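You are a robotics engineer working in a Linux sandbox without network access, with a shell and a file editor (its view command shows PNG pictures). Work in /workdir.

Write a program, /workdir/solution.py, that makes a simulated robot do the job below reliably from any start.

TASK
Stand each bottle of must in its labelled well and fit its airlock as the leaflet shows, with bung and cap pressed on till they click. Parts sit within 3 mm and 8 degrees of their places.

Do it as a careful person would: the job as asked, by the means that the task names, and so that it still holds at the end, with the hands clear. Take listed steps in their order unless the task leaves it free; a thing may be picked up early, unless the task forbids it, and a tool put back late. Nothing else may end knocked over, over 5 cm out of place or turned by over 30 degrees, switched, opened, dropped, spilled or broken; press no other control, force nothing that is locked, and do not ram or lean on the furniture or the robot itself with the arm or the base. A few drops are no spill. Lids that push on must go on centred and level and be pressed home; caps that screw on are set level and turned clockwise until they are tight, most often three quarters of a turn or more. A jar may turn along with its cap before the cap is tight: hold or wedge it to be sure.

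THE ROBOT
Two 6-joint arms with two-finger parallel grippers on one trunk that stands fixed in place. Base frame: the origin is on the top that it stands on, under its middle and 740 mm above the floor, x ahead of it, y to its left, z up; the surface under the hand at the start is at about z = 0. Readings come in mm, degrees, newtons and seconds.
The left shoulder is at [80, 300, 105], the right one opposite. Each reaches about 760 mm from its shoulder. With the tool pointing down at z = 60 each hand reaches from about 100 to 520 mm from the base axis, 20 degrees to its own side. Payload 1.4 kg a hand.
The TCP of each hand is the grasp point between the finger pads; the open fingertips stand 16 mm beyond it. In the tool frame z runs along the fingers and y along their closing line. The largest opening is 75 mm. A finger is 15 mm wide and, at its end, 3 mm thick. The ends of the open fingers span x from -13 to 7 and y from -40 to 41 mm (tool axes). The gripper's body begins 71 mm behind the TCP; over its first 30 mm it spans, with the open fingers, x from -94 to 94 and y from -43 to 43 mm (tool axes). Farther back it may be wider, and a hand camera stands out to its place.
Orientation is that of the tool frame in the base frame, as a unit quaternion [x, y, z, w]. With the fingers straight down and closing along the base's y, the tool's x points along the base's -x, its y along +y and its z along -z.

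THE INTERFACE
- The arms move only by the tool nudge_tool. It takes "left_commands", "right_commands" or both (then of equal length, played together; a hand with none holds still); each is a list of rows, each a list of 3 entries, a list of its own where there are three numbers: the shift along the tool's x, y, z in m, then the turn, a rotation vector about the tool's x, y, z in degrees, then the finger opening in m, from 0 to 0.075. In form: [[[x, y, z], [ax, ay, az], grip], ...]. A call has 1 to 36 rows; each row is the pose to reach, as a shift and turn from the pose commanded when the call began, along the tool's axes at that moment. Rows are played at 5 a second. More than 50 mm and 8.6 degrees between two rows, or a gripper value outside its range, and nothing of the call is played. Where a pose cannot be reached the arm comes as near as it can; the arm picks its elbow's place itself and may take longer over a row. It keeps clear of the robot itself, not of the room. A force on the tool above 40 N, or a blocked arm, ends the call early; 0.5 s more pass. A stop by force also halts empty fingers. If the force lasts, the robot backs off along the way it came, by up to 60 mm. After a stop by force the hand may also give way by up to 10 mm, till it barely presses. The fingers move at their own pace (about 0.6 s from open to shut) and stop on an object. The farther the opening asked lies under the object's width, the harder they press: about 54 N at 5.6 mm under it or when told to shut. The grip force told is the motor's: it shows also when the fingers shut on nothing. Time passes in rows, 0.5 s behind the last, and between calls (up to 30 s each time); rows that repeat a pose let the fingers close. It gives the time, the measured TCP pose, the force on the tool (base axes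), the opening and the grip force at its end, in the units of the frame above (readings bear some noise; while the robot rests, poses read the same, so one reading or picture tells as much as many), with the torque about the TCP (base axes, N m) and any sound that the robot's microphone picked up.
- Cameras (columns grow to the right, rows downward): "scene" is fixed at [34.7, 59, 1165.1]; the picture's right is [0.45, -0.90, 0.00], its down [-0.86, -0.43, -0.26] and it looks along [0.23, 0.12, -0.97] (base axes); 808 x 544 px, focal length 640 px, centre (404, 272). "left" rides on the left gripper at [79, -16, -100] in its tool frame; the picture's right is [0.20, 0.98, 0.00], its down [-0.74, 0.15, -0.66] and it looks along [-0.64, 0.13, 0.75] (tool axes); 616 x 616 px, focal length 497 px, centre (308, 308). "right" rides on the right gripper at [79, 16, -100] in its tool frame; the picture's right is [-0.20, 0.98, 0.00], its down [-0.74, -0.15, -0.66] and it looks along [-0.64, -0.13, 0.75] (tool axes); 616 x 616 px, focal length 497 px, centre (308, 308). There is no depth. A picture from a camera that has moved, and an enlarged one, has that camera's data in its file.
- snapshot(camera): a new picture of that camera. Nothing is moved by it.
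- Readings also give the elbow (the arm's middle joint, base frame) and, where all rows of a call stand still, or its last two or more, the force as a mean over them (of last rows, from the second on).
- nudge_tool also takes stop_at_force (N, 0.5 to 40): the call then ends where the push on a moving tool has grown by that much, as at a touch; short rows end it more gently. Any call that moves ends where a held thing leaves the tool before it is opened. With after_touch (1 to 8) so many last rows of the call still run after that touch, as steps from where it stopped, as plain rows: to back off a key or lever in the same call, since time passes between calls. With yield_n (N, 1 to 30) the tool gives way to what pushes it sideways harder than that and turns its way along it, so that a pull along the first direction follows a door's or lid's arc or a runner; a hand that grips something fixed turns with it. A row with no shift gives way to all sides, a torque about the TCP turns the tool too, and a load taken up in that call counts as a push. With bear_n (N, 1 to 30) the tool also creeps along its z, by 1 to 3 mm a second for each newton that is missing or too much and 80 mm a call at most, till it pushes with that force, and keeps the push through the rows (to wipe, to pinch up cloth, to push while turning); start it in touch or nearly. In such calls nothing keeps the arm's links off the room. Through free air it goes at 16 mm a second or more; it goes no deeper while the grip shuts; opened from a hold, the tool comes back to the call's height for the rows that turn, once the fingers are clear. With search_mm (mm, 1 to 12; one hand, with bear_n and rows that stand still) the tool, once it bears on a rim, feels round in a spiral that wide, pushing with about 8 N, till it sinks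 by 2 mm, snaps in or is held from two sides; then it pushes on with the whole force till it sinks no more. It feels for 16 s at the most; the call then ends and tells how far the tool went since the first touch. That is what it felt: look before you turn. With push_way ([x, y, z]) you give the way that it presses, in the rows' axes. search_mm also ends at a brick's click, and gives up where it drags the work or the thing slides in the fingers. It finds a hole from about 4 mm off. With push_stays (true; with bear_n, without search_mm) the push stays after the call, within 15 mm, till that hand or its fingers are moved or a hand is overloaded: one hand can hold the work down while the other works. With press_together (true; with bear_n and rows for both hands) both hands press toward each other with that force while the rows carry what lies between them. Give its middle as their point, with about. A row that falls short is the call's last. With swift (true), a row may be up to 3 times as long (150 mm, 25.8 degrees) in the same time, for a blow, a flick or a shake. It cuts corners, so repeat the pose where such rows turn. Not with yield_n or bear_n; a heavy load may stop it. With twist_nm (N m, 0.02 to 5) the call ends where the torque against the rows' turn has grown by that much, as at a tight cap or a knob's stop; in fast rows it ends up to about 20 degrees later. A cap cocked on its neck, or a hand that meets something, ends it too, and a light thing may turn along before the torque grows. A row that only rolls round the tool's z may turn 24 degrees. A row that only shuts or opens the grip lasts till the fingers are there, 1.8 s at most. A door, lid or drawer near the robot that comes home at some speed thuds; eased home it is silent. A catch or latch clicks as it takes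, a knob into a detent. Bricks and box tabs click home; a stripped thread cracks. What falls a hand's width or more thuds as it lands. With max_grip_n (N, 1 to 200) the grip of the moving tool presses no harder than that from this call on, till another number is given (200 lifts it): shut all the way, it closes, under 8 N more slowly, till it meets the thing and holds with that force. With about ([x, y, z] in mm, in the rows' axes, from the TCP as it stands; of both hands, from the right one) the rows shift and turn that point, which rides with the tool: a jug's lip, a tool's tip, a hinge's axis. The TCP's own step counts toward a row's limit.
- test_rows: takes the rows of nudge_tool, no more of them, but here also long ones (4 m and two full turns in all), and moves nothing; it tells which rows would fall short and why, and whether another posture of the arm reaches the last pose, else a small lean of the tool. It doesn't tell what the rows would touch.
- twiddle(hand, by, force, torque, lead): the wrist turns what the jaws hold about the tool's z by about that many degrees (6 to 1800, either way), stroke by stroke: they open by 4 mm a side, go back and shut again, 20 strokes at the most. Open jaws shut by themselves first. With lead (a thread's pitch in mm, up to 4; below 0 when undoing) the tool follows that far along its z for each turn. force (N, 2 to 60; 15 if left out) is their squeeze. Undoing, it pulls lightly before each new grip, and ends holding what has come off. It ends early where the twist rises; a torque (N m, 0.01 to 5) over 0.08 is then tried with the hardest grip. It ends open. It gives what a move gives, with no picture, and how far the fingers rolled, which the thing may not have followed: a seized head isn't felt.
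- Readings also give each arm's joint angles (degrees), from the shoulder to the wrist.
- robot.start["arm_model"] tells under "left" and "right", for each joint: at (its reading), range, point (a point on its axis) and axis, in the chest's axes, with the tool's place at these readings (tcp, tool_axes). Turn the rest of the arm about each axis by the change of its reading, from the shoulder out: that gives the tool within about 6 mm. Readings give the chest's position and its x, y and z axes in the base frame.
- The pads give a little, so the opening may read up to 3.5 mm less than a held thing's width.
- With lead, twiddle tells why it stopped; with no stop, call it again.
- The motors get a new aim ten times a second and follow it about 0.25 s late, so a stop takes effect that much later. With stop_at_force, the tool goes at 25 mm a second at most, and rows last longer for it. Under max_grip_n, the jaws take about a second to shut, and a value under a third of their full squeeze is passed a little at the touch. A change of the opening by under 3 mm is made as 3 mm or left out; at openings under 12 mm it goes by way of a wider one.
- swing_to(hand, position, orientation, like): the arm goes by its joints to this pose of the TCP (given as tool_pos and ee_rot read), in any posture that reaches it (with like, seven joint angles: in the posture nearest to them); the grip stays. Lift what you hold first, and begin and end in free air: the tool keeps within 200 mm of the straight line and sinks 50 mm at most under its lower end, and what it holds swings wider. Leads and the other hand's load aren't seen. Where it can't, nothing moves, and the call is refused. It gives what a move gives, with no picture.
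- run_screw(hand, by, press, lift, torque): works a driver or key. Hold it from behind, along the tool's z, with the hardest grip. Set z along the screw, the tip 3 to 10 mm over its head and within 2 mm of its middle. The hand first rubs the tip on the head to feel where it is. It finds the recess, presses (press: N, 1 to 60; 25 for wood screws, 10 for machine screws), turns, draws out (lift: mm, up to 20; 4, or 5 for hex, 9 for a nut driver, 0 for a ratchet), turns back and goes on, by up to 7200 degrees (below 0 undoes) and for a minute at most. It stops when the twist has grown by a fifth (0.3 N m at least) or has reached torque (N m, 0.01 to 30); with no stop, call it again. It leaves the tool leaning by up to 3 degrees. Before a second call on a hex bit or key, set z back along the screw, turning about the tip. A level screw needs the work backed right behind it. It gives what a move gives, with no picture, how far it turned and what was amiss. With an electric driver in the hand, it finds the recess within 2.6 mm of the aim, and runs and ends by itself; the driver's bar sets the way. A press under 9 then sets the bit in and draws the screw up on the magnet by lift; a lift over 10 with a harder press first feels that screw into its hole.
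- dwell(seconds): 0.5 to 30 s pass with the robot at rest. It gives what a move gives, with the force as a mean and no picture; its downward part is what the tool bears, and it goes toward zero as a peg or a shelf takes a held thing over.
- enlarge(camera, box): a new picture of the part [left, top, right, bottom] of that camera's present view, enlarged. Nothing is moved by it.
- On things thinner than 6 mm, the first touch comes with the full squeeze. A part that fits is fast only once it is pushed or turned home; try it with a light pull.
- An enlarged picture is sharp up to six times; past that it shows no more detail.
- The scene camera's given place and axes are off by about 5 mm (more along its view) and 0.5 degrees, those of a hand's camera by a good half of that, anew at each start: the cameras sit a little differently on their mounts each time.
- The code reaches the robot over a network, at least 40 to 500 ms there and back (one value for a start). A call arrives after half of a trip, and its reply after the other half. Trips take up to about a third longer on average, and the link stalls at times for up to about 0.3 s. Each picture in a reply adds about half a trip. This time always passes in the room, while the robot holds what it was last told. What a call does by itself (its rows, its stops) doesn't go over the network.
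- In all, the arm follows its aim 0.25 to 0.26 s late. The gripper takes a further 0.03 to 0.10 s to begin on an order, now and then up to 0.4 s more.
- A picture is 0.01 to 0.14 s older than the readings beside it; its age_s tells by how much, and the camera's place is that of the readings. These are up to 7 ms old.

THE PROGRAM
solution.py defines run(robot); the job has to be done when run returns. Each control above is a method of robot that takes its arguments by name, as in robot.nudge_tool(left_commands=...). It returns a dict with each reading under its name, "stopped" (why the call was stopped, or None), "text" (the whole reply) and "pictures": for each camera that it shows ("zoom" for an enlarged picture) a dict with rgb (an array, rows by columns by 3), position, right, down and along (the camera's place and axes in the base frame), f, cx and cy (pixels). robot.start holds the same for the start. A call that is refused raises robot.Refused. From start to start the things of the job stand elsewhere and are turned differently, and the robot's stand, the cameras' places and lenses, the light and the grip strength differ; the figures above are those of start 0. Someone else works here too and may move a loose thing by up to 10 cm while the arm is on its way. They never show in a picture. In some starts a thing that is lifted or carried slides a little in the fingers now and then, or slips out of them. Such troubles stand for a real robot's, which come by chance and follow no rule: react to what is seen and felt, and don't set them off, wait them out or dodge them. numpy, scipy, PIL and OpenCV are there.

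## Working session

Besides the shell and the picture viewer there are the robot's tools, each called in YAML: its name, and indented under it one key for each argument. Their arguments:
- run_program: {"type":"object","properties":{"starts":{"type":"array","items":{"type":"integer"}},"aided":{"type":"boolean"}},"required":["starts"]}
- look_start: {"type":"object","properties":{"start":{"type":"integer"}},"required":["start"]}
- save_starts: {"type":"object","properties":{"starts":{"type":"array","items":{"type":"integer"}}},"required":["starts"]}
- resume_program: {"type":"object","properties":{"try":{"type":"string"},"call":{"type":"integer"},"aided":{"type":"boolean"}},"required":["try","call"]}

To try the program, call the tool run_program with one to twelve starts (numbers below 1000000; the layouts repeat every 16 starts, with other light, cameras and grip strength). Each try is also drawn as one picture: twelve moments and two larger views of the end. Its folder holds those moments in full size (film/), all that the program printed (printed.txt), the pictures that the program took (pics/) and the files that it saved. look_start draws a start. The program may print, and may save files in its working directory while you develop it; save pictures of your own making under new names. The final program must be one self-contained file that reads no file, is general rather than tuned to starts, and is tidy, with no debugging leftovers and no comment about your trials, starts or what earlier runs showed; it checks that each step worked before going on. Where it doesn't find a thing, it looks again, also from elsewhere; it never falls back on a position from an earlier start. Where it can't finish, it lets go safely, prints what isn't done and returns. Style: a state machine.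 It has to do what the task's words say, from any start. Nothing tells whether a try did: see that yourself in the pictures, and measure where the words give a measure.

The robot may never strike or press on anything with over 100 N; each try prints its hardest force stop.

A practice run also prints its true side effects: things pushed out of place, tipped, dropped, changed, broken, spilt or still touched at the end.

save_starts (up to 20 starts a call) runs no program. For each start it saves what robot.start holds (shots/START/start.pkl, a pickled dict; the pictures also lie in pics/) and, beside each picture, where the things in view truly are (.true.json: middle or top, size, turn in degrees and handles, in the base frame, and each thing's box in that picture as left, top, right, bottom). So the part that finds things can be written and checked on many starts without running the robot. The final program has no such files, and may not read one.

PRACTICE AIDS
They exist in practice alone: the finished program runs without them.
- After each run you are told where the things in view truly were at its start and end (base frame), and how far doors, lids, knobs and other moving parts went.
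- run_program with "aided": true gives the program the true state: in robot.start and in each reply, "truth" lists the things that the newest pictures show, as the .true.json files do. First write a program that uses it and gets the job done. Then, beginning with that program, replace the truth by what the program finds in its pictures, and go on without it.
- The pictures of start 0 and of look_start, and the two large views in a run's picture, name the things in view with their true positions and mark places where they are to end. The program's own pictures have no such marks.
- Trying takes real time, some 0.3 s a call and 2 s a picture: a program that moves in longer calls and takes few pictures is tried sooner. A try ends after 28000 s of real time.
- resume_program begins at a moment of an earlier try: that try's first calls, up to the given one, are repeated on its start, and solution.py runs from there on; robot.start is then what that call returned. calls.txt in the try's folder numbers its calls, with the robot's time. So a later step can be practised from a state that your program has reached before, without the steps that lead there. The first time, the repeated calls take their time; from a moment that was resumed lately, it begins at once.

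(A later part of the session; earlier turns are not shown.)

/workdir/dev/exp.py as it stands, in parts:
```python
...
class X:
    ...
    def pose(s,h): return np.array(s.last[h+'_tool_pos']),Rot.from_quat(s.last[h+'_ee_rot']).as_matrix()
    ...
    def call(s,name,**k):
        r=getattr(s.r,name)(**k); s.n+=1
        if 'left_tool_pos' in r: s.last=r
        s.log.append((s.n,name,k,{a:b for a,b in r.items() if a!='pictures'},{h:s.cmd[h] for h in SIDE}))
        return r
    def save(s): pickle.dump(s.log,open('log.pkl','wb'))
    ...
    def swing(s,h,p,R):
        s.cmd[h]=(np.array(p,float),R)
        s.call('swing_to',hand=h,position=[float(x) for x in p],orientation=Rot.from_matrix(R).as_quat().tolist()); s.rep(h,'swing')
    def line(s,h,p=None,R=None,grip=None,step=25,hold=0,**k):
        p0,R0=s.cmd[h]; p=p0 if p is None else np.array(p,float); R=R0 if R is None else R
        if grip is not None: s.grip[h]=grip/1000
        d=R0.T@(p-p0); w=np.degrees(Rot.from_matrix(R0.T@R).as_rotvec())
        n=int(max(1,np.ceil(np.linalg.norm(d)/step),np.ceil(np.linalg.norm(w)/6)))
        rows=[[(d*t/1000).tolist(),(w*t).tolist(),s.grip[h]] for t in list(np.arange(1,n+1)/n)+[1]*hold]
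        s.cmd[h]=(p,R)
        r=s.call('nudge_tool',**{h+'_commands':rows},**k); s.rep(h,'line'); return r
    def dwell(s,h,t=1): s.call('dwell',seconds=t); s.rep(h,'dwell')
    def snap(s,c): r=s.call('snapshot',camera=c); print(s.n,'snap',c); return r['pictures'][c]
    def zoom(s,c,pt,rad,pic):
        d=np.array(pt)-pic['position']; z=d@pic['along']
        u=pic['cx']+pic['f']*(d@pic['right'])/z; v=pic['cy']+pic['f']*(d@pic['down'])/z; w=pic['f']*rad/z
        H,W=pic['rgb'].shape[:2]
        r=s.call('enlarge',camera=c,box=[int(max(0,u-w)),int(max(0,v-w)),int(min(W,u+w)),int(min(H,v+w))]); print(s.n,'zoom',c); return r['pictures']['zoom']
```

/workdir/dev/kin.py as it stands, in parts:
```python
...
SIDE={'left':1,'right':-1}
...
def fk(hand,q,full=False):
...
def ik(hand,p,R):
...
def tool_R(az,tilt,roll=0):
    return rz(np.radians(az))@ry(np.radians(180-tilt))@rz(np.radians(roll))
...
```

run_program:
  starts: [12]
  aided: true

```text
start 12: the program ran to its end; ended at 59 s after 55 calls; force stops 0; side effects: none; picture: runs/004_start12/film.png
truly, at the start (base frame, mm): bottle holder middle [294.0, -24.0, 19.0], turned -86.0 degrees; plum must bottle middle [503.0, -3.0, 71.0], turned -56.0 degrees; airlock cup middle [152.0, -146.0, 32.0], turned -50.0 degrees; airlock bell middle [208.0, -76.0, 17.0], turned 70.0 degrees; grape must bottle middle [356.0, 378.0, 71.0], turned -38.0 degrees; airlock cup middle [401.0, -127.0, 32.0], turned 142.0 degrees; airlock bell middle [86.0, -133.0, 17.0], turned 155.0 degrees; quince must bottle middle [504.0, 122.0, 71.0], turned -76.0 degrees; airlock cup middle [367.0, -494.0, 32.0], turned 54.0 degrees; airlock bell middle [504.0, -91.0, 17.0], turned -157.0 degrees; rubber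 bung middle [399.0, 192.0, 14.0], turned -83.0 degrees; rubber bung middle [473.0, 375.0, 14.0], turned 66.0 degrees; airlock cap middle [371.0, -253.0, 12.0], turned -117.0 degrees; rubber bung middle [267.0, 270.0, 14.0], turned 118.0 degrees; airlock cap middle [300.0, -253.0, 12.0], turned 105.0 degrees; airlock holder middle [440.0, -320.0, 15.0], turned -90.0 degrees
truly, at the end (base frame, mm): bottle holder middle [294.0, -24.0, 19.0], turned -86.0 degrees; plum must bottle middle [503.0, -3.0, 71.0], turned -56.0 degrees; airlock cup middle [152.0, -146.0, 32.0], turned -50.0 degrees; airlock bell middle [208.0, -76.0, 17.0], turned 70.0 degrees; grape must bottle middle [356.0, 378.0, 71.0], turned -38.0 degrees; airlock cup middle [401.0, -127.0, 32.0], turned 142.0 degrees; airlock bell middle [86.0, -133.0, 17.0], turned 155.0 degrees; quince must bottle middle [504.0, 122.0, 71.0], turned -76.0 degrees; airlock cup middle [367.0, -494.0, 32.0], turned 54.0 degrees; airlock bell middle [504.0, -91.0, 17.0], turned -157.0 degrees; rubber bung middle [399.0, 192.0, 14.0], turned -83.0 degrees; airlock cap middle [275.0, -342.0, 12.0], turned -100.0 degrees; rubber bung middle [473.0, 375.0, 14.0], turned 66.0 degrees; airlock cap middle [371.0, -253.0, 12.0], turned -117.0 degrees; rubber bung middle [267.0, 270.0, 14.0], turned 118.0 degrees; airlock cap middle [300.0, -253.0, 12.0], turned 105.0 degrees
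.8  1.7] [ 0.41 -0.58  0.88] F [-4.1, -1.9, -3.3] open 75.0 0.1 None []
26 line right t 33.1 [498.8 -93.6  70.3] err [-5.2 -2.6  8.3] [-0.65  0.46  0.36] F [0.0, 0.5, 2.0] open 75.0 0.0 None []
27 dwell right t 34.7 [502.7 -91.7  71.4] err [-1.3 -0.7  9.4] [-0.16 -0.42  0.45] F [1.8, 0.2, 0.8] open 75.0 0.0 None []
28 snap right
29 zoom right
30 line right t 36.9 [510.1 -87.8 249.2] err [ 6.1  3.2 19.2] [ 2.12 -4.07  0.51] F [-4.0, -2.1, -2.6] open 75.0 0.0 None []
31 swing left t 38.0 [274.3 354.  228.1] err [-4.43 -3.29 -1.9 ] [-0.76  2.34 -0.2 ] F [1.6, -1.0, 1.4] open 75.0 0.0 None []
32 line left t 39.4 [274.5 354.8 135. ] err [-4.23 -2.49  4.  ] [-0.24  0.63  0.03] F [-0.9, 0.3, 0.1] open 75.0 0.1 None []
33 dwell left t 40.9 [279.1 356.2 135.5] err [ 0.37 -1.09  4.5 ] [ 0.01 -0.41  0.06] F [-0.1, -0.5, 2.5] open 75.0 0.2 None []
34 snap left
35 zoom left
36 line left t 42.6 [284.1 356.5 225. ] err [ 5.37 -0.79 -5.  ] [ 0.09 -0.47 -0.16] F [-0.7, -0.8, -1.2] open 75.0 0.0 None []
37 swing left t 43.5 [323.7 368.1 221.5] err [-8.15 -3.43 -8.5 ] [-0.56  2.    0.09] F [-0.2, -0.4, -2.6] open 75.0 0.1 None []
38 line left t 44.7 [326.2 368.1 154.4] err [-5.65 -3.43 -5.6 ] [-0.73  2.71 -0.06] F [1.1, 0.1, 0.7] open 75.0 0.0 None []
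39 dwell left t 46.2 [332.3 369.8 157.5] err [ 0.45 -1.73 -2.5 ] [-0.27  0.84  0.01] F [2.0, -0.9, 2.0] open 75.0 0.1 None []
40 snap left
41 zoom left
42 line left t 47.6 [337.4 370.9 231.7] err [ 5.55 -0.63  1.7 ] [ 0.53 -2.2  -0.11] F [-1.7, -1.0, -0.7] open 75.0 0.0 None []
43 swing right t 49.1 [242.4 -60.2 229.6] err [-2.45 -1.79 -0.4 ] [-1.42  1.26  1.48] F [1.0, 0.9, 1.9] open 75.0 0.1 None []
44 line right t 50.6 [243.6 -59.5 134.8] err [-1.25 -1.09  5.8 ] [-0.42 -0.68  0.01] F [-0.6, 0.7, 1.8] open 75.0 0.0 None []
45 dwell right t 52.2 [244.3 -57.6 134.2] err [-0.55  0.81  5.2 ] [ 0.15 -0.62  0.1 ] F [-0.3, 0.6, 1.0] open 75.0 0.1 None []
46 snap right
47 zoom right
48 line right t 54.0 [247.  -55.1 221.7] err [ 2.15  3.31 -8.3 ] [-0.28  0.97  0.53] F [0.6, -1.0, -1.2] open 75.0 0.0 None []
49 swing left t 55.2 [328.9 176.1 248.5] err [-1.1  6.1 -1.5] [0.45 1.92 2.7 ] F [1.4, -1.2, 1.1] open 75.0 0.0 None []
50 swing right t 56.6 [ 336.9 -175.6  287. ] err [  6.9  -5.6 -13. ] [-2.41  3.48 -4.37] F [-0.1, 0.5, -1.3] open 75.0 0.1 None []
51 dwell right t 58.1 [ 333.2 -169.8  291.9] err [ 3.2  0.2 -8.1] [-0.39  1.42 -0.4 ] F [-0.8, 1.1, -1.2] open 75.0 0.0 None []
52 snap right
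53 snap left
54 snap scene
55 zoom scene
```

```bash
cd /workdir; cat runs/004_start12/printed.txt | head -28; ls runs/004_start12/pics | grep png | tr '\n' ' '; cat > dev/mont.py <<'EOF'
import sys,cv2,numpy as np
def mont(out,files,cols=3,size=None,label=True):
    ims=[]
    for f in files:
        im=cv2.imread(f) if isinstance(f,str) else f.copy()
        if isinstance(f,str) and label: cv2.putText(im,f.split('/')[-1],(5,18),0,.55,(0,255,255),1)
        if size: im=cv2.resize(im,(int(im.shape[1]*size/im.shape[0]),size),interpolation=cv2.INTER_AREA)
        ims.append(im)
    H=max(i.shape[0] for i in ims); W=max(i.shape[1] for i in ims); rows=(len(ims)+cols-1)//cols
    o=np.zeros((H*rows,W*cols,3),np.uint8)
    for k,i in enumerate(ims): o[k//cols*H:k//cols*H+i.shape[0],k%cols*W:k%cols*W+i.shape[1]]=i
    cv2.imwrite(out,o)
if __name__=='__main__': mont(sys.argv[1],sys.argv[4:],int(sys.argv[2]),int(sys.argv[3]) or None)
EOF
P=runs/004_start12/pics; python3 dev/mont.py v/a.png 3 500 $P/010_left.png $P/016_right.png $P/022_right.png $P/011_zoom.png $P/017_zoom.png $P/023_zoom.png;  python3 dev/mont.py v/b.png 3 500 $P/028_right.png $P/034_left.png $P/040_left.png $P/046_right.png $P/052_right.png $P/053_left.png
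```

```text
1 line left t 0.8 [398.9 293.9 133.6] err [ 1.1 -0.5 -4.7] [ 0.   -0.57 -0.11] F [-2.4, 0.0, -0.9] open 75.0 0.0 None []
2 line left t 2.7 [378.2 294.4 240.7] err [-1.8 -0.6  0.7] [-0.4   1.17 -0.25] F [2.0, 0.4, 2.7] open 75.0 0.0 None []
3 dwell left t 4.3 [379.3 294.3 239.7] err [-0.7 -0.7 -0.3] [-0.4   1.03 -0.25] F [2.7, 0.5, 2.6] open 75.0 0.1 None []
4 line right t 5.1 [ 399.6 -294.6  141.1] err [ 2.   0.3 -4. ] [-0.  -0.8 -0. ] F [-1.6, 0.3, -0.4] open 75.0 0.1 None []
5 line right t 6.9 [ 376.5 -295.7  238.5] err [-3.5 -0.7 -1.5] [0.37 1.76 0.36] F [1.1, -1.2, 2.2] open 75.0 0.1 None []
6 dwell right t 8.4 [ 379.7 -295.5  239.2] err [-0.3 -0.5 -0.8] [0.29 0.92 0.21] F [2.6, -0.3, 2.6] open 75.0 0.0 None []
7 swing left t 9.5 [267.  270.9 238.9] err [4.95 0.2  8.9 ] [-0.66 -2.12  0.86] F [-1.2, 0.0, 0.8] open 75.0 0.0 None []
8 line left t 11.3 [256.7 270.3  99.5] err [-5.35 -0.4  50.5 ] [-0.07  2.28  0.35] F [1.4, -0.6, 1.2] open 75.0 0.1 None ["left hand out of reach, approached as far as the arm can: row 6 (row 6: the arm would meet the robot's body; short by 4.0 mm and 0.0 degrees)"]
9 dwell left t 12.9 [261.8 269.6 101.9] err [-0.25 -1.1  52.9 ] [-0.18  0.72  0.35] F [1.3, -0.3, 0.8] open 75.0 0.0 None []
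10 snap left
11 zoom left
12 line left t 15.3 [268.8 268.5 280.1] err [ 6.75 -2.2  50.1 ] [-0.54 -1.76  0.17] F [0.0, 0.9, -1.7] open 75.0 0.0 None []
13 swing right t 16.4 [ 342.5 -477.6  232.8] err [-3.3   3.15  2.8 ] [-0.13  0.39 -0.45] F [0.0, -0.3, 0.7] open 75.0 0.0 None []
14 line right t 18.4 [ 340.5 -477.9   81.9] err [-5.3   2.85  4.9 ] [ 0.46  0.86 -0.31] F [0.3, 0.0, 0.9] open 75.0 0.1 None []
15 dwell right t 20.0 [ 346.1 -481.4   84. ] err [ 0.3  -0.65  7.  ] [-0.43 -0.54 -0.36] F [0.8, 0.4, 0.7] open 75.0 0.0 None []
16 snap right
17 zoom right
18 line right t 22.2 [ 349.7 -482.9  236.1] err [ 3.9  -2.15  6.1 ] [-1.66 -2.45 -0.57] F [-1.5, 0.3, -1.6] open 75.0 0.0 None []
19 swing right t 23.5 [ 302.1 -251.7  236.8] err [7.02 2.17 6.8 ] [ 0.79 -1.58  0.92] F [0.3, 0.2, 1.9] open 75.0 0.1 None []
20 line right t 25.6 [ 287.7 -253.4   49.9] err [-7.38  0.47  2.9 ] [-0.37  1.59  0.28] F [-0.9, -0.6, 0.5] open 75.0 0.0 None []
21 dwell right t 27.2 [ 294.8 -252.1   52.6] err [-0.28  1.77  5.6 ] [ 0.03 -0.05  0.23] F [0.3, 0.5, 1.4] open 75.0 0.1 None []
22 snap right
23 zoom right
24 line right t 29.6 [ 300.1 -251.4  229.9] err [ 5.02  2.47 -0.1 ] [ 0.46 -2.08  0.2 ] F [-0.9, -0.1, -1.7] open 75.0 0.1 None []
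25 swing right t 31.2 [503.2 -90.2 231.7] err [-0.8  0.8  1.7] [ 0.41 -0.58  0.88] F [-4.1, -1.9, -3.3] open 75.0 0.1 None []
26 line right t 33.1 [498.8 -93.6  70.3] err [-5.2 -2.6  8.3] [-0.65  0.46  0.36] F [0.0, 0.5, 2.0] open 75.0 0.0 None []
27 dwell right t 34.7 [502.7 -91.7  71.4] err [-1.3 -0.7  9.4] [-0.16 -0.42  0.45] F [1.8, 0.2, 0.8] open 75.0 0.0 None []
28 snap right
000_left.png 000_right.png 000_scene.png 012_left.png 013_zoom.png 019_right.png 020_zoom.png 026_right.png 028_zoom.png 034_right.png 035_zoom.png 041_left.png 042_zoom.png 048_left.png 049_zoom.png 055_right.png 056_zoom.png 062_right.png 063_left.png 064_scene.png 065_zoom.png [ WARN:0@0.009] global loadsave.cpp:275 findDecoder imread_('runs/004_start12/pics/010_left.png'): can't open/read file: check file path/integrity
Traceback (most recent call last):
  File "/workdir/dev/mont.py", line 13, in <module>
    if __name__=='__main__': mont(sys.argv[1],sys.argv[4:],int(sys.argv[2]),int(sys.argv[3]) or None)
                             ~~~~^^^^^^^^^^^^^^^^^^^^^^^^^^^^^^^^^^^^^^^^^^^^^^^^^^^^^^^^^^^^^^^^^^^^
  File "/workdir/dev/mont.py", line 7, in mont
    if size: im=cv2.resize(im,(int(im.shape[1]*size/im.shape[0]),size),interpolation=cv2.INTER_AREA)
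                                   ^^^^^^^^
AttributeError: 'NoneType' object has no attribute 'shape'
[ WARN:0@0.006] global loadsave.cpp:275 findDecoder imread_('runs/004_start12/pics/028_right.png'): can't open/read file: check file path/integrity
Traceback (most recent call last):
  File "/workdir/dev/mont.py", line 13, in <module>
    if __name__=='__main__': mont(sys.argv[1],sys.argv[4:],int(sys.argv[2]),int(sys.argv[3]) or None)
                             ~~~~^^^^^^^^^^^^^^^^^^^^^^^^^^^^^^^^^^^^^^^^^^^^^^^^^^^^^^^^^^^^^^^^^^^^
  File "/workdir/dev/mont.py", line 7, in mont
    if size: im=cv2.resize(im,(int(im.shape[1]*size/im.shape[0]),size),interpolation=cv2.INTER_AREA)
                                   ^^^^^^^^
AttributeError: 'NoneType' object has no attribute 'shape'
```

View /workdir/v/a.png

```text
The path /workdir/v/a.png does not exist. Please provide a valid path.
```

View /workdir/v/b.png

```text
The path /workdir/v/b.png does not exist. Please provide a valid path.
```

```bash
cd /workdir; head -14 runs/004_start12/calls.txt; P=runs/004_start12/pics; python3 dev/mont.py v/a.png 3 500 $P/012_left.png $P/019_right.png $P/026_right.png $P/013_zoom.png $P/020_zoom.png $P/028_zoom.png;  python3 dev/mont.py v/b.png 3 500 $P/034_right.png $P/041_left.png $P/048_left.png $P/055_right.png $P/062_right.png $P/063_left.png
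```

```text
1 0.8 s nudge_tool
2 2.7 s nudge_tool
3 4.3 s dwell
4 5.1 s nudge_tool
5 6.9 s nudge_tool
6 8.4 s dwell
7 9.5 s swing_to
8 11.3 s nudge_tool
9 12.9 s dwell
10 12.9 s snapshot
11 13.1 s enlarge
12 15.3 s nudge_tool
13 16.4 s swing_to
14 18.4 s nudge_tool
```

View /workdir/v/a.png

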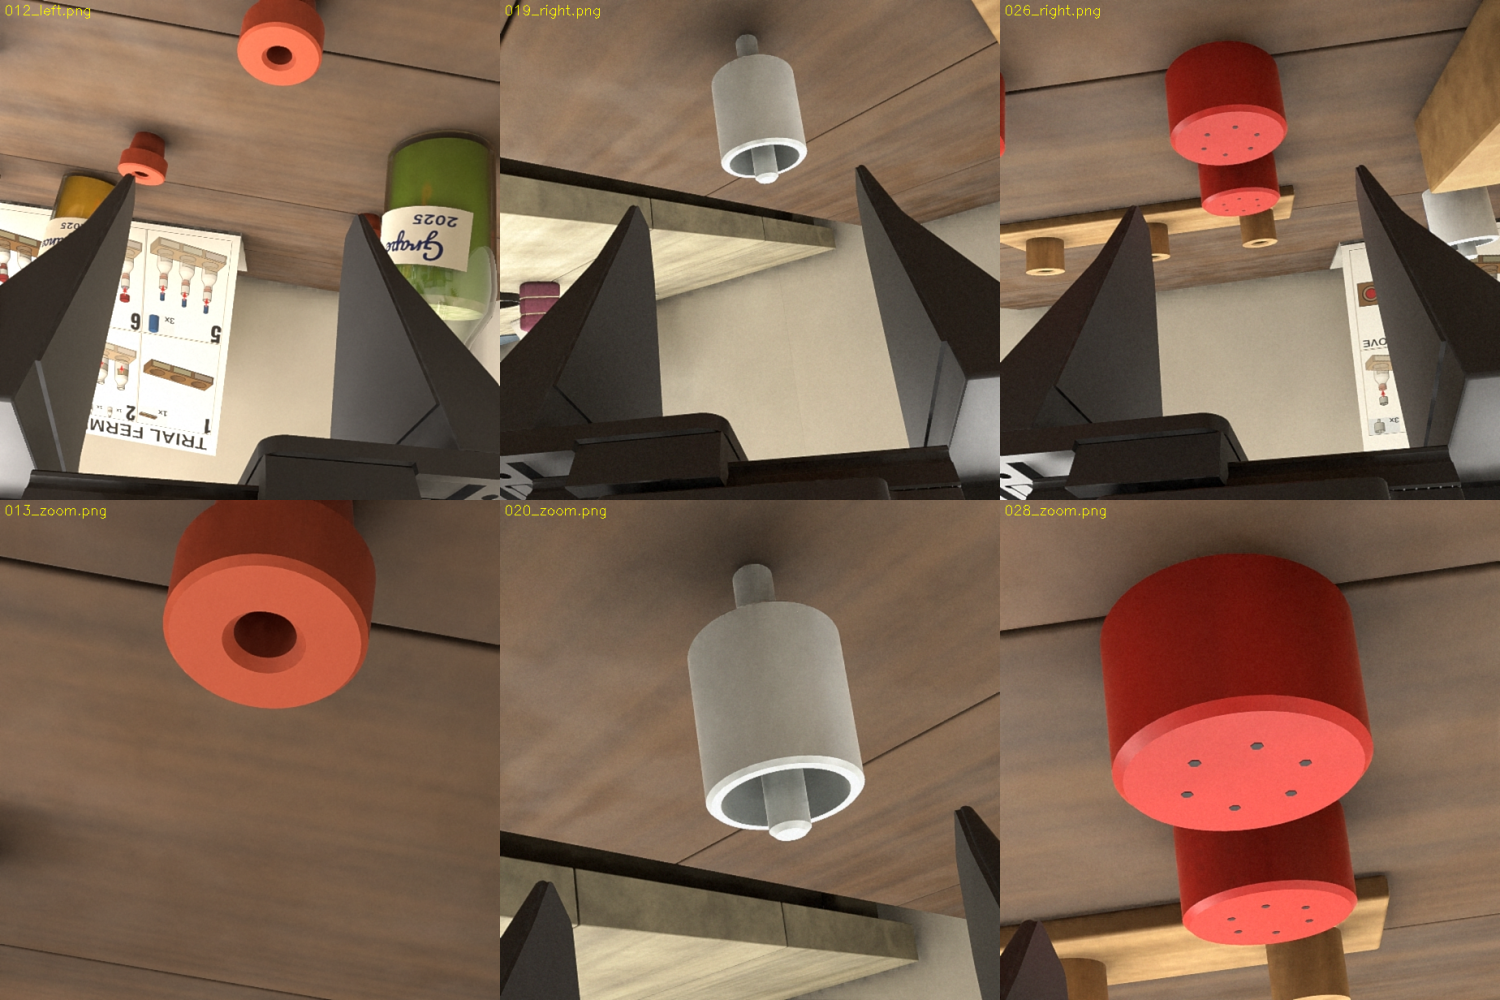

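View /workdir/v/b.png

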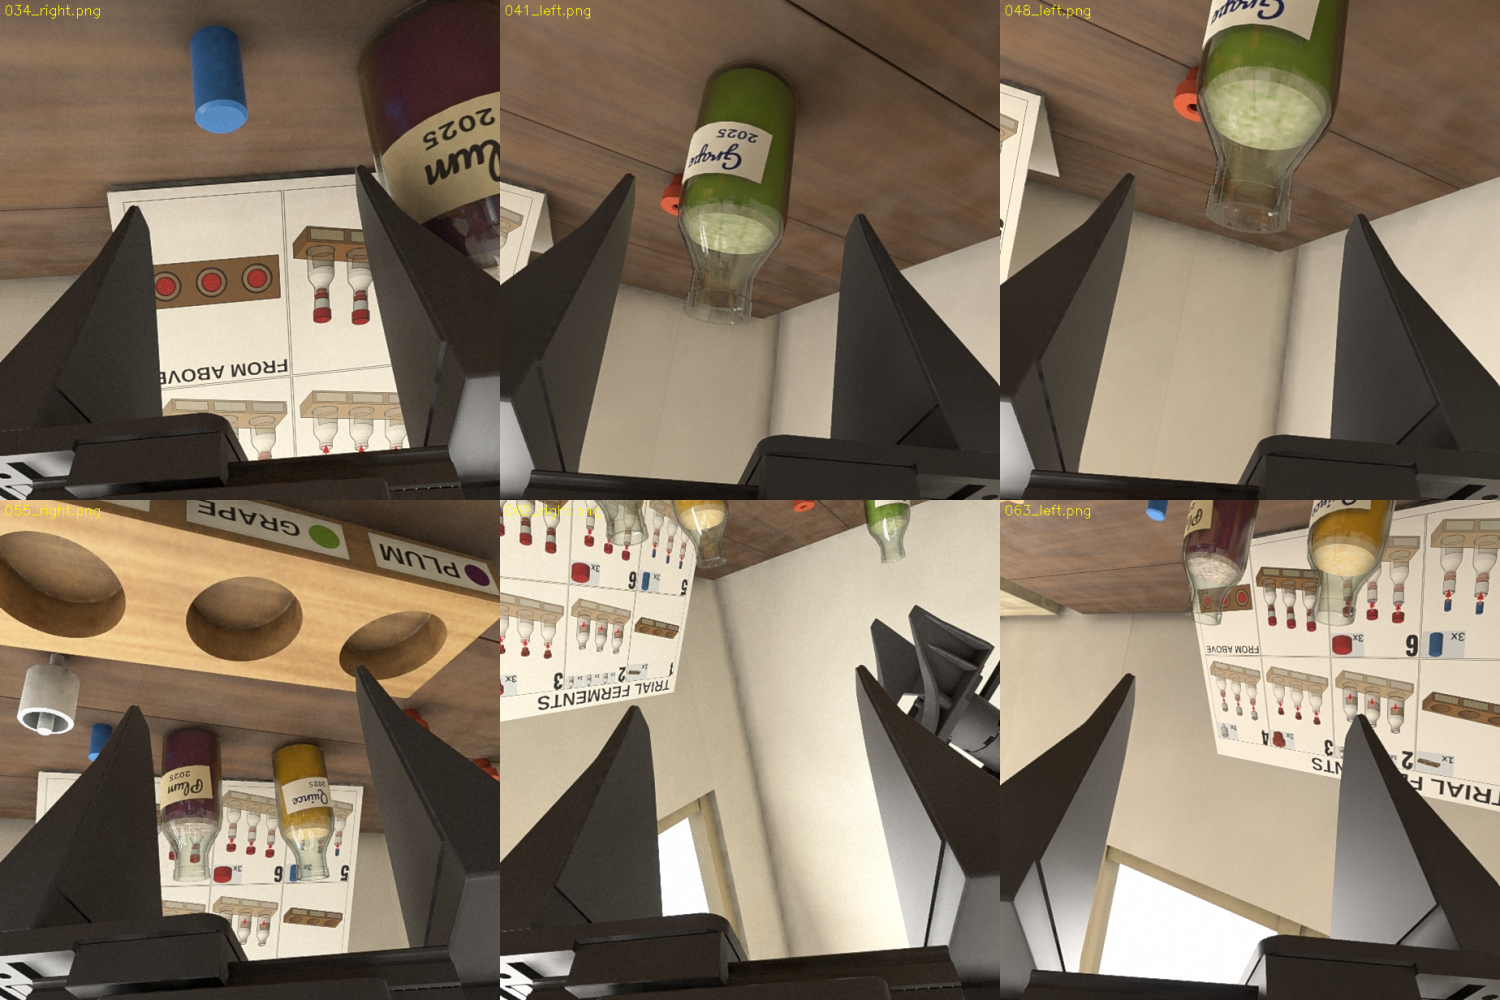

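```bash
cd /workdir; P=runs/004_start12/pics; python3 dev/mont.py v/a.png 2 540 $P/065_zoom.png $P/049_zoom.png $P/056_zoom.png $P/035_zoom.png; sed -n 14,70p runs/004_start12/calls.txt | tr '\n' ';'
```

```text
14 18.4 s nudge_tool;15 20.0 s dwell;16 20.1 s snapshot;17 20.2 s enlarge;18 22.2 s nudge_tool;19 23.5 s swing_to;20 25.6 s nudge_tool;21 27.2 s dwell;22 27.3 s snapshot;23 27.4 s enlarge;24 29.6 s nudge_tool;25 31.2 s swing_to;26 33.1 s nudge_tool;27 34.7 s dwell;28 34.8 s snapshot;29 34.9 s enlarge;30 36.9 s nudge_tool;31 38.0 s swing_to;32 39.4 s nudge_tool;33 40.9 s dwell;34 41.0 s snapshot;35 41.1 s enlarge;36 42.6 s nudge_tool;37 43.5 s swing_to;38 44.7 s nudge_tool;39 46.2 s dwell;40 46.3 s snapshot;41 46.4 s enlarge;42 47.6 s nudge_tool;43 49.1 s swing_to;44 50.6 s nudge_tool;45 52.2 s dwell;46 52.3 s snapshot;47 52.4 s enlarge;48 54.0 s nudge_tool;49 55.2 s swing_to;50 56.6 s swing_to;51 58.1 s dwell;52 58.2 s snapshot;53 58.3 s snapshot;54 58.4 s snapshot;55 58.5 s enlarge;
```

View /workdir/v/a.png

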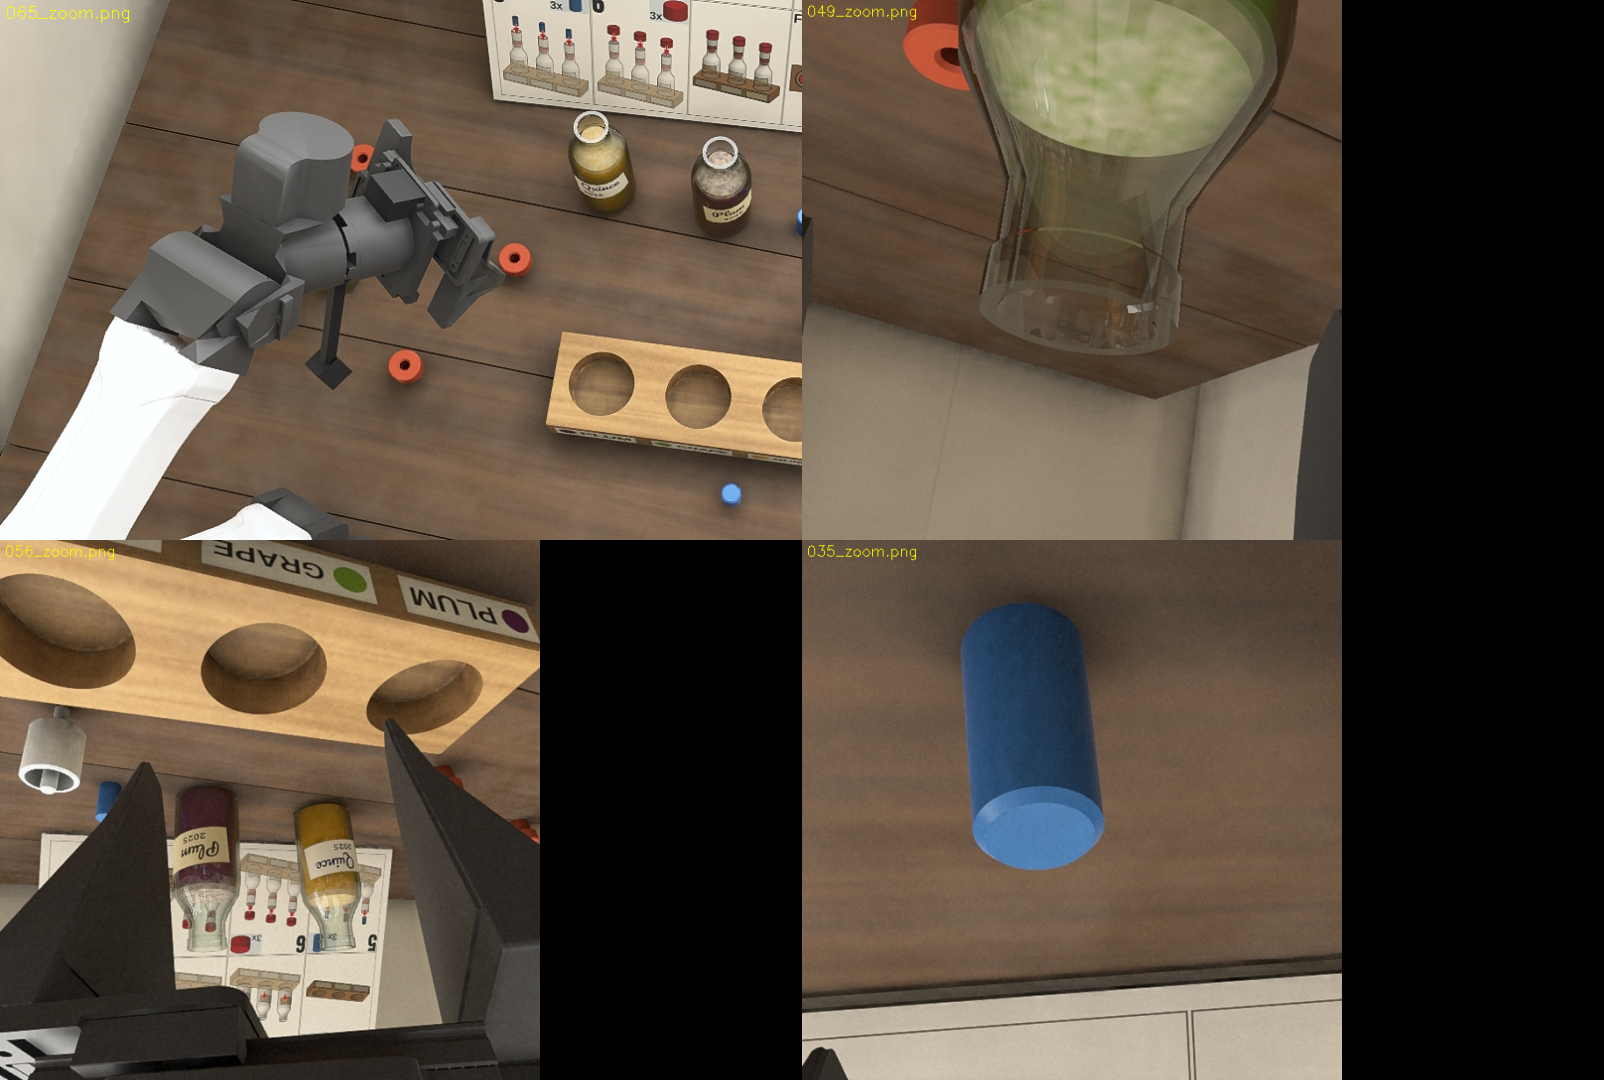

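```bash
cd /workdir; python3 - <<'EOF'
s=open('dev/exp.py').read()
s=s.replace("{a:b for a,b in r.items() if a!='pictures'}","dict(r)")
open('dev/exp.py','w').write(s)
EOF
cat > solution.py <<'EOF'
import sys; sys.path.insert(0,'/workdir/dev')
from exp import *
def run(robot):
    x=X(robot)
    for h in SIDE:
        x.line(h,x.cmd[h][0]+[0,0,20])
        x.line(h,[380,295*SIDE[h],240],tool_R(0,35))
    x.swing('right',[300,-450,300],tool_R(-30,50))
    h='left'
    sc=robot.start['pictures']['scene']
    for roll in (0,90):
        x.swing(h,[400,0,330],tool_R(-60,90,roll)); x.dwell(h,2)
        p,R=x.pose(h)
        x.zoom('scene',p-R[:,2]*90,170,sc)
        x.line(h,grip=20); x.dwell(h); x.zoom('scene',p-R[:,2]*60,110,sc); x.line(h,grip=75)
    x.swing(h,[380,295,260],tool_R(0,45))
    for g in (75,50,30,12,0):
        for h in SIDE: x.line(h,grip=g,hold=4)
        for h in SIDE: x.snap(h)
    # joint response
    h='left'
    x.swing(h,[380,200,220],tool_R(-15,35)); x.dwell(h,2)
    q0=ik(h,*x.cmd[h])
    for j in range(6):
        for d in (1,2,3,2.5,2,1,0,-1,-0.5,0):
            q=q0.copy(); q[j]+=d
            x.line(h,*fk(h,q),hold=2); a=x.q(h)-q0
            x.dwell(h,1.5); print('JR',j,d,a,x.q(h)-q0)
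    x.save()
EOF
```

```text
(no output)
```

run_program:
  starts: [12]

```text
start 12: the program ran to its end; ended at 241 s after 162 calls; force stops 0; side effects: none; picture: runs/005_start12/film.png
truly, at the start (base frame, mm): bottle holder middle [294.0, -24.0, 19.0], turned -86.0 degrees; plum must bottle middle [503.0, -3.0, 71.0], turned -56.0 degrees; airlock cup middle [152.0, -146.0, 32.0], turned -50.0 degrees; airlock bell middle [208.0, -76.0, 17.0], turned 70.0 degrees; grape must bottle middle [356.0, 378.0, 71.0], turned -38.0 degrees; airlock cup middle [401.0, -127.0, 32.0], turned 142.0 degrees; airlock bell middle [86.0, -133.0, 17.0], turned 155.0 degrees; quince must bottle middle [504.0, 122.0, 71.0], turned -76.0 degrees; airlock cup middle [367.0, -494.0, 32.0], turned 54.0 degrees; airlock bell middle [504.0, -91.0, 17.0], turned -157.0 degrees; rubber bung middle [399.0, 192.0, 14.0], turned -83.0 degrees; rubber bung middle [473.0, 375.0, 14.0], turned 66.0 degrees; airlock cap middle [371.0, -253.0, 12.0], turned -117.0 degrees; rubber bung middle [267.0, 270.0, 14.0], turned 118.0 degrees; airlock cap middle [300.0, -253.0, 12.0], turned 105.0 degrees; airlock holder middle [440.0, -320.0, 15.0], turned -90.0 degrees
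truly, at the end (base frame, mm): bottle holder middle [294.0, -24.0, 19.0], turned -86.0 degrees; plum must bottle middle [503.0, -3.0, 71.0], turned -56.0 degrees; airlock cup middle [152.0, -146.0, 32.0], turned -50.0 degrees; airlock bell middle [208.0, -76.0, 17.0], turned 70.0 degrees; grape must bottle middle [356.0, 378.0, 71.0], turned -38.0 degrees; airlock cup middle [401.0, -127.0, 32.0], turned 142.0 degrees; airlock bell middle [86.0, -133.0, 17.0], turned 155.0 degrees; quince must bottle middle [504.0, 122.0, 71.0], turned -76.0 degrees; airlock cup middle [367.0, -494.0, 32.0], turned 54.0 degrees; airlock bell middle [504.0, -91.0, 17.0], turned -157.0 degrees; rubber bung middle [399.0, 192.0, 14.0], turned -83.0 degrees; airlock cap middle [275.0, -342.0, 12.0], turned -100.0 degrees; airlock cap middle [371.0, -253.0, 12.0], turned -117.0 degrees; rubber bung middle [267.0, 270.0, 14.0], turned 118.0 degrees; airlock cap middle [300.0, -253.0, 12.0], turned 105.0 degrees; airlock holder middle [440.0, -320.0, 15.0], turned -90.0 degrees
] [ 0.09 -0.18 -0.73] F [-0.6, 0.6, -0.6] open 0.0 44.4 None []
JR 5 3 [-0.16 -0.04  0.07 -0.16 -0.44  2.16] [-0.16 -0.04  0.07 -0.16 -0.44  2.26]
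149 line left t 219.5 [379.5 197.6 220.4] err [-0.04 -0.54  0.38] [-0.15 -0.11 -0.43] F [-1.1, 0.7, -0.3] open 0.0 44.2 None []
150 dwell left t 221.6 [379.5 197.6 220.4] err [-0.04 -0.54  0.38] [-0.15 -0.11 -0.43] F [-0.2, 0.7, 0.2] open 0.0 44.8 None []
JR 5 2.5 [-0.06 -0.14  0.07 -0.16 -0.34  2.26] [-0.06 -0.14  0.07 -0.16 -0.34  2.26]
151 line left t 222.8 [379.4 197.4 220.4] err [-0.22 -1.11  0.38] [-0.43 -0.04 -0.02] F [-0.5, 0.2, -0.3] open 0.0 44.6 None []
152 dwell left t 224.8 [379.4 197.4 220.4] err [-0.22 -1.11  0.38] [-0.43 -0.04 -0.02] F [0.6, 0.0, 0.5] open 0.0 44.8 None []
JR 5 2 [-0.06 -0.04  0.07 -0.16 -0.34  2.16] [-0.06 -0.04  0.07 -0.16 -0.34  2.16]
153 line left t 226.2 [379.5 197.9 220.3] err [-0.31 -1.36  0.3 ] [-0.59  0.07  0.68] F [0.4, -0.3, 0.8] open 0.0 44.7 None []
154 dwell left t 228.3 [379.9 198.4 220.2] err [ 0.09 -0.86  0.2 ] [-0.45  0.05  0.61] F [0.1, -0.3, 0.4] open 0.0 44.5 None []
JR 5 1 [ 0.14 -0.14  0.07 -0.16 -0.04  1.96] [ 0.04 -0.04  0.07 -0.16 -0.04  1.76]
155 line left t 229.5 [380.  199.7 220.3] err [-0.  -0.3  0.3] [-0.32 -0.04  0.33] F [-0.2, 1.0, -0.6] open 0.0 44.1 None []
156 dwell left t 231.5 [379.9 199.5 220.3] err [-0.1 -0.5  0.3] [-0.28 -0.04  0.22] F [-0.4, 0.6, 0.0] open 0.0 44.0 None []
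JR 5 0 [-0.06 -0.04  0.07 -0.16 -0.14  0.36] [-0.06 -0.04  0.07 -0.16 -0.14  0.36]
157 line left t 232.7 [380.1 199.9 220.3] err [-0.1  -0.84  0.3 ] [-0.53  0.03  0.41] F [-0.1, -0.2, -1.2] open 0.0 44.7 None []
158 dwell left t 234.8 [380.  199.7 220.3] err [-0.2  -1.04  0.3 ] [-0.42  0.02  0.44] F [-0.5, 0.3, -0.8] open 0.0 44.9 None []
JR 5 -1 [-0.06 -0.04  0.07 -0.16 -0.14 -0.34] [ 0.04 -0.04  0.07 -0.16 -0.04 -0.34]
159 line left t 235.9 [380.2 200.5 220.5] err [0.1  0.13 0.5 ] [-0.19 -0.16  0.15] F [0.1, -0.3, 1.1] open 0.0 44.5 None []
160 dwell left t 238.0 [380.2 200.5 220.5] err [0.1  0.13 0.5 ] [-0.19 -0.16  0.15] F [0.7, 0.1, 0.2] open 0.0 44.5 None []
JR 5 -0.5 [-0.06 -0.14  0.07 -0.16 -0.14 -0.34] [-0.06 -0.14  0.07 -0.16 -0.14 -0.34]
161 line left t 239.2 [380.2 200.4 220.4] err [0.2 0.4 0.4] [ 0.08 -0.24 -0.26] F [0.3, -0.4, -0.1] open 0.0 44.6 None []
162 dwell left t 241.2 [380.2 200.4 220.4] err [0.2 0.4 0.4] [ 0.1  -0.13 -0.27] F [0.5, 0.3, -0.2] open 0.0 44.3 None []
JR 5 0 [-0.06 -0.04  0.07 -0.16 -0.14 -0.34] [-0.06 -0.04  0.07 -0.16 -0.14 -0.34]
```

```bash
cd /workdir; grep '^JR' runs/005_start12/printed.txt | awk '{print}' | head -50 | cut -c4- | sed 's/  */ /g'; ls runs/005_start12/pics | grep png | tr '\n' ' '; python3 dev/mont.py v/a.png 2 500 $(ls runs/005_start12/pics/*zoom.png)
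```

```text
0 1 [ 0.54 -0.54 0.97 -0.76 -0.34 -0.34] [ 0.74 -0.54 0.97 -0.76 -0.24 -0.34]
0 2 [ 1.64 -0.54 0.87 -0.56 -0.24 -0.24] [ 1.64 -0.54 0.87 -0.56 -0.24 -0.24]
0 3 [ 2.34 -0.54 0.87 -0.56 -0.34 -0.24] [ 2.44 -0.54 0.87 -0.56 -0.24 -0.24]
0 2.5 [ 2.34 -0.54 0.77 -0.56 -0.24 -0.24] [ 2.34 -0.54 0.77 -0.56 -0.24 -0.24]
0 2 [ 2.04 -0.54 0.77 -0.56 -0.34 -0.24] [ 2.04 -0.54 0.77 -0.56 -0.34 -0.24]
0 1 [ 1.44 -0.54 0.67 -0.56 -0.14 -0.24] [ 1.44 -0.54 0.67 -0.56 -0.14 -0.24]
0 0 [ 0.04 -0.44 0.67 -0.56 -0.24 -0.24] [ 0.04 -0.44 0.57 -0.56 -0.24 -0.24]
0 -1 [-0.86 -0.44 0.57 -0.46 -0.24 -0.24] [-0.86 -0.34 0.57 -0.46 -0.24 -0.24]
0 -0.5 [-0.56 -0.44 0.57 -0.46 -0.14 -0.14] [-0.56 -0.44 0.57 -0.46 -0.14 -0.14]
0 0 [-0.46 -0.34 0.57 -0.46 -0.24 -0.14] [-0.36 -0.34 0.47 -0.46 -0.24 -0.14]
1 1 [-0.26 0.16 0.47 -0.46 -0.24 -0.14] [-0.26 0.16 0.47 -0.46 -0.24 -0.14]
1 2 [-0.26 1.26 0.47 -0.46 -0.24 -0.14] [-0.26 1.26 0.47 -0.46 -0.24 -0.14]
1 3 [-0.26 2.26 0.47 -0.46 -0.24 -0.14] [-0.26 2.26 0.37 -0.46 -0.14 -0.14]
1 2.5 [-0.26 2.26 0.37 -0.36 -0.24 -0.14] [-0.26 2.26 0.37 -0.36 -0.24 -0.14]
1 2 [-0.16 2.26 0.37 -0.16 -0.24 -0.14] [-0.16 2.16 0.37 -0.16 -0.14 -0.14]
1 1 [-0.16 2.16 0.27 -0.16 -0.14 -0.14] [-0.16 2.16 0.27 -0.16 -0.14 -0.14]
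1 0 [-0.16 1.06 0.27 -0.16 -0.14 -0.14] [-0.16 1.06 0.27 -0.16 -0.14 -0.14]
1 -1 [-0.16 -0.14 0.27 -0.26 -0.14 -0.14] [-0.06 -0.24 0.27 -0.26 -0.14 -0.14]
1 -0.5 [-0.06 -0.14 0.27 -0.26 -0.14 -0.14] [-0.06 -0.14 0.27 -0.26 -0.14 -0.14]
1 0 [-0.16 -0.14 0.27 -0.26 -0.14 -0.14] [-0.16 -0.14 0.27 -0.26 -0.14 -0.14]
2 1 [-0.16 -0.14 0.27 -0.26 -0.24 -0.14] [-0.16 -0.14 0.37 -0.26 -0.24 -0.14]
2 2 [-0.16 -0.24 1.87 -0.26 -0.14 -0.14] [-0.16 -0.24 1.87 -0.26 -0.14 -0.14]
2 3 [-0.06 -0.14 2.47 -0.16 -0.14 -0.14] [-0.06 -0.14 2.47 -0.16 -0.14 -0.14]
2 2.5 [-0.16 -0.14 2.47 -0.16 -0.14 -0.14] [-0.16 -0.14 2.47 -0.16 -0.14 -0.14]
2 2 [-0.16 -0.14 2.47 -0.16 -0.24 -0.14] [-0.16 -0.14 2.47 -0.16 -0.24 -0.14]
2 1 [-0.06 -0.14 2.37 -0.16 -0.14 -0.14] [-0.06 -0.14 2.37 -0.16 -0.14 -0.14]
2 0 [-0.06 -0.14 0.47 -0.16 -0.24 -0.14] [-0.06 -0.14 0.37 -0.16 -0.24 -0.14]
2 -1 [-0.06 -0.14 -0.13 -0.16 -0.14 -0.14] [-0.06 -0.14 -0.13 -0.16 -0.14 -0.14]
2 -0.5 [ 0.04 -0.14 -0.13 -0.16 -0.14 -0.14] [ 0.04 -0.14 -0.23 -0.16 -0.14 -0.14]
2 0 [ 0.04 -0.14 -0.23 -0.16 -0.14 -0.14] [ 0.04 -0.04 -0.23 -0.16 -0.14 -0.14]
3 1 [-0.06 -0.14 -0.13 -0.16 -0.24 -0.14] [-0.06 -0.14 -0.13 -0.16 -0.24 -0.14]
3 2 [-0.06 -0.14 -0.13 0.94 -0.14 -0.14] [-0.06 -0.14 -0.13 0.94 -0.14 -0.14]
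3 3 [-0.16 -0.14 -0.13 2.14 -0.24 -0.14] [-0.16 -0.04 -0.13 2.14 -0.24 -0.14]
3 2.5 [-0.06 -0.14 -0.13 2.14 -0.14 -0.14] [-0.06 -0.14 -0.13 2.14 -0.14 -0.14]
3 2 [-0.06 -0.14 -0.13 2.14 -0.14 -0.14] [-0.06 -0.14 -0.13 2.14 -0.14 -0.14]
3 1 [-0.06 -0.14 -0.13 1.64 -0.14 -0.14] [-0.06 -0.14 -0.03 1.64 -0.14 -0.14]
3 0 [-0.06 -0.14 -0.03 0.94 -0.14 -0.14] [-0.06 -0.14 -0.03 0.84 -0.14 -0.14]
3 -1 [-0.06 -0.14 -0.03 -0.16 -0.14 -0.14] [ 0.04 -0.14 -0.03 -0.16 -0.14 -0.14]
3 -0.5 [-0.06 -0.14 -0.03 -0.16 -0.14 -0.14] [-0.06 -0.04 -0.03 -0.16 -0.14 -0.14]
3 0 [-0.06 -0.14 -0.03 -0.16 -0.14 -0.14] [-0.06 -0.14 0.07 -0.16 -0.14 -0.14]
4 1 [-0.06 -0.14 0.07 -0.16 0.36 -0.14] [-0.06 -0.14 0.07 -0.16 0.36 -0.14]
4 2 [ 0.04 -0.14 0.07 -0.16 1.36 -0.14] [-0.06 -0.14 0.07 -0.16 1.46 -0.14]
4 3 [ 0.04 -0.14 0.07 -0.16 2.46 -0.14] [ 0.04 -0.14 0.07 -0.16 2.56 -0.14]
4 2.5 [ 0.04 -0.14 0.07 -0.16 2.46 -0.14] [ 0.04 -0.14 0.07 -0.16 2.46 -0.14]
4 2 [ 0.04 -0.14 0.07 -0.16 2.36 -0.14] [ 0.04 -0.04 0.07 -0.16 2.36 -0.14]
4 1 [ 0.04 -0.14 0.07 -0.16 1.66 -0.14] [ 0.04 -0.14 0.07 -0.16 1.56 -0.14]
4 0 [-0.06 -0.14 0.07 -0.16 0.56 -0.14] [-0.16 -0.14 0.07 -0.16 0.46 -0.14]
4 -1 [-0.06 -0.14 0.07 -0.16 -0.54 -0.14] [-0.16 -0.14 0.07 -0.16 -0.54 -0.14]
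4 -0.5 [-0.06 -0.14 0.07 -0.16 -0.44 -0.14] [-0.06 -0.14 0.07 -0.16 -0.44 -0.14]
4 0 [-0.06 -0.14 0.07 -0.16 -0.34 -0.14] [-0.06 -0.14 0.07 -0.16 -0.34 -0.14]
000_left.png 000_right.png 000_scene.png 009_zoom.png 013_zoom.png 018_zoom.png 022_zoom.png 028_left.png 029_right.png 032_left.png 033_right.png 037_left.png 038_right.png 042_left.png 043_right.png 046_left.png 047_right.png 
```

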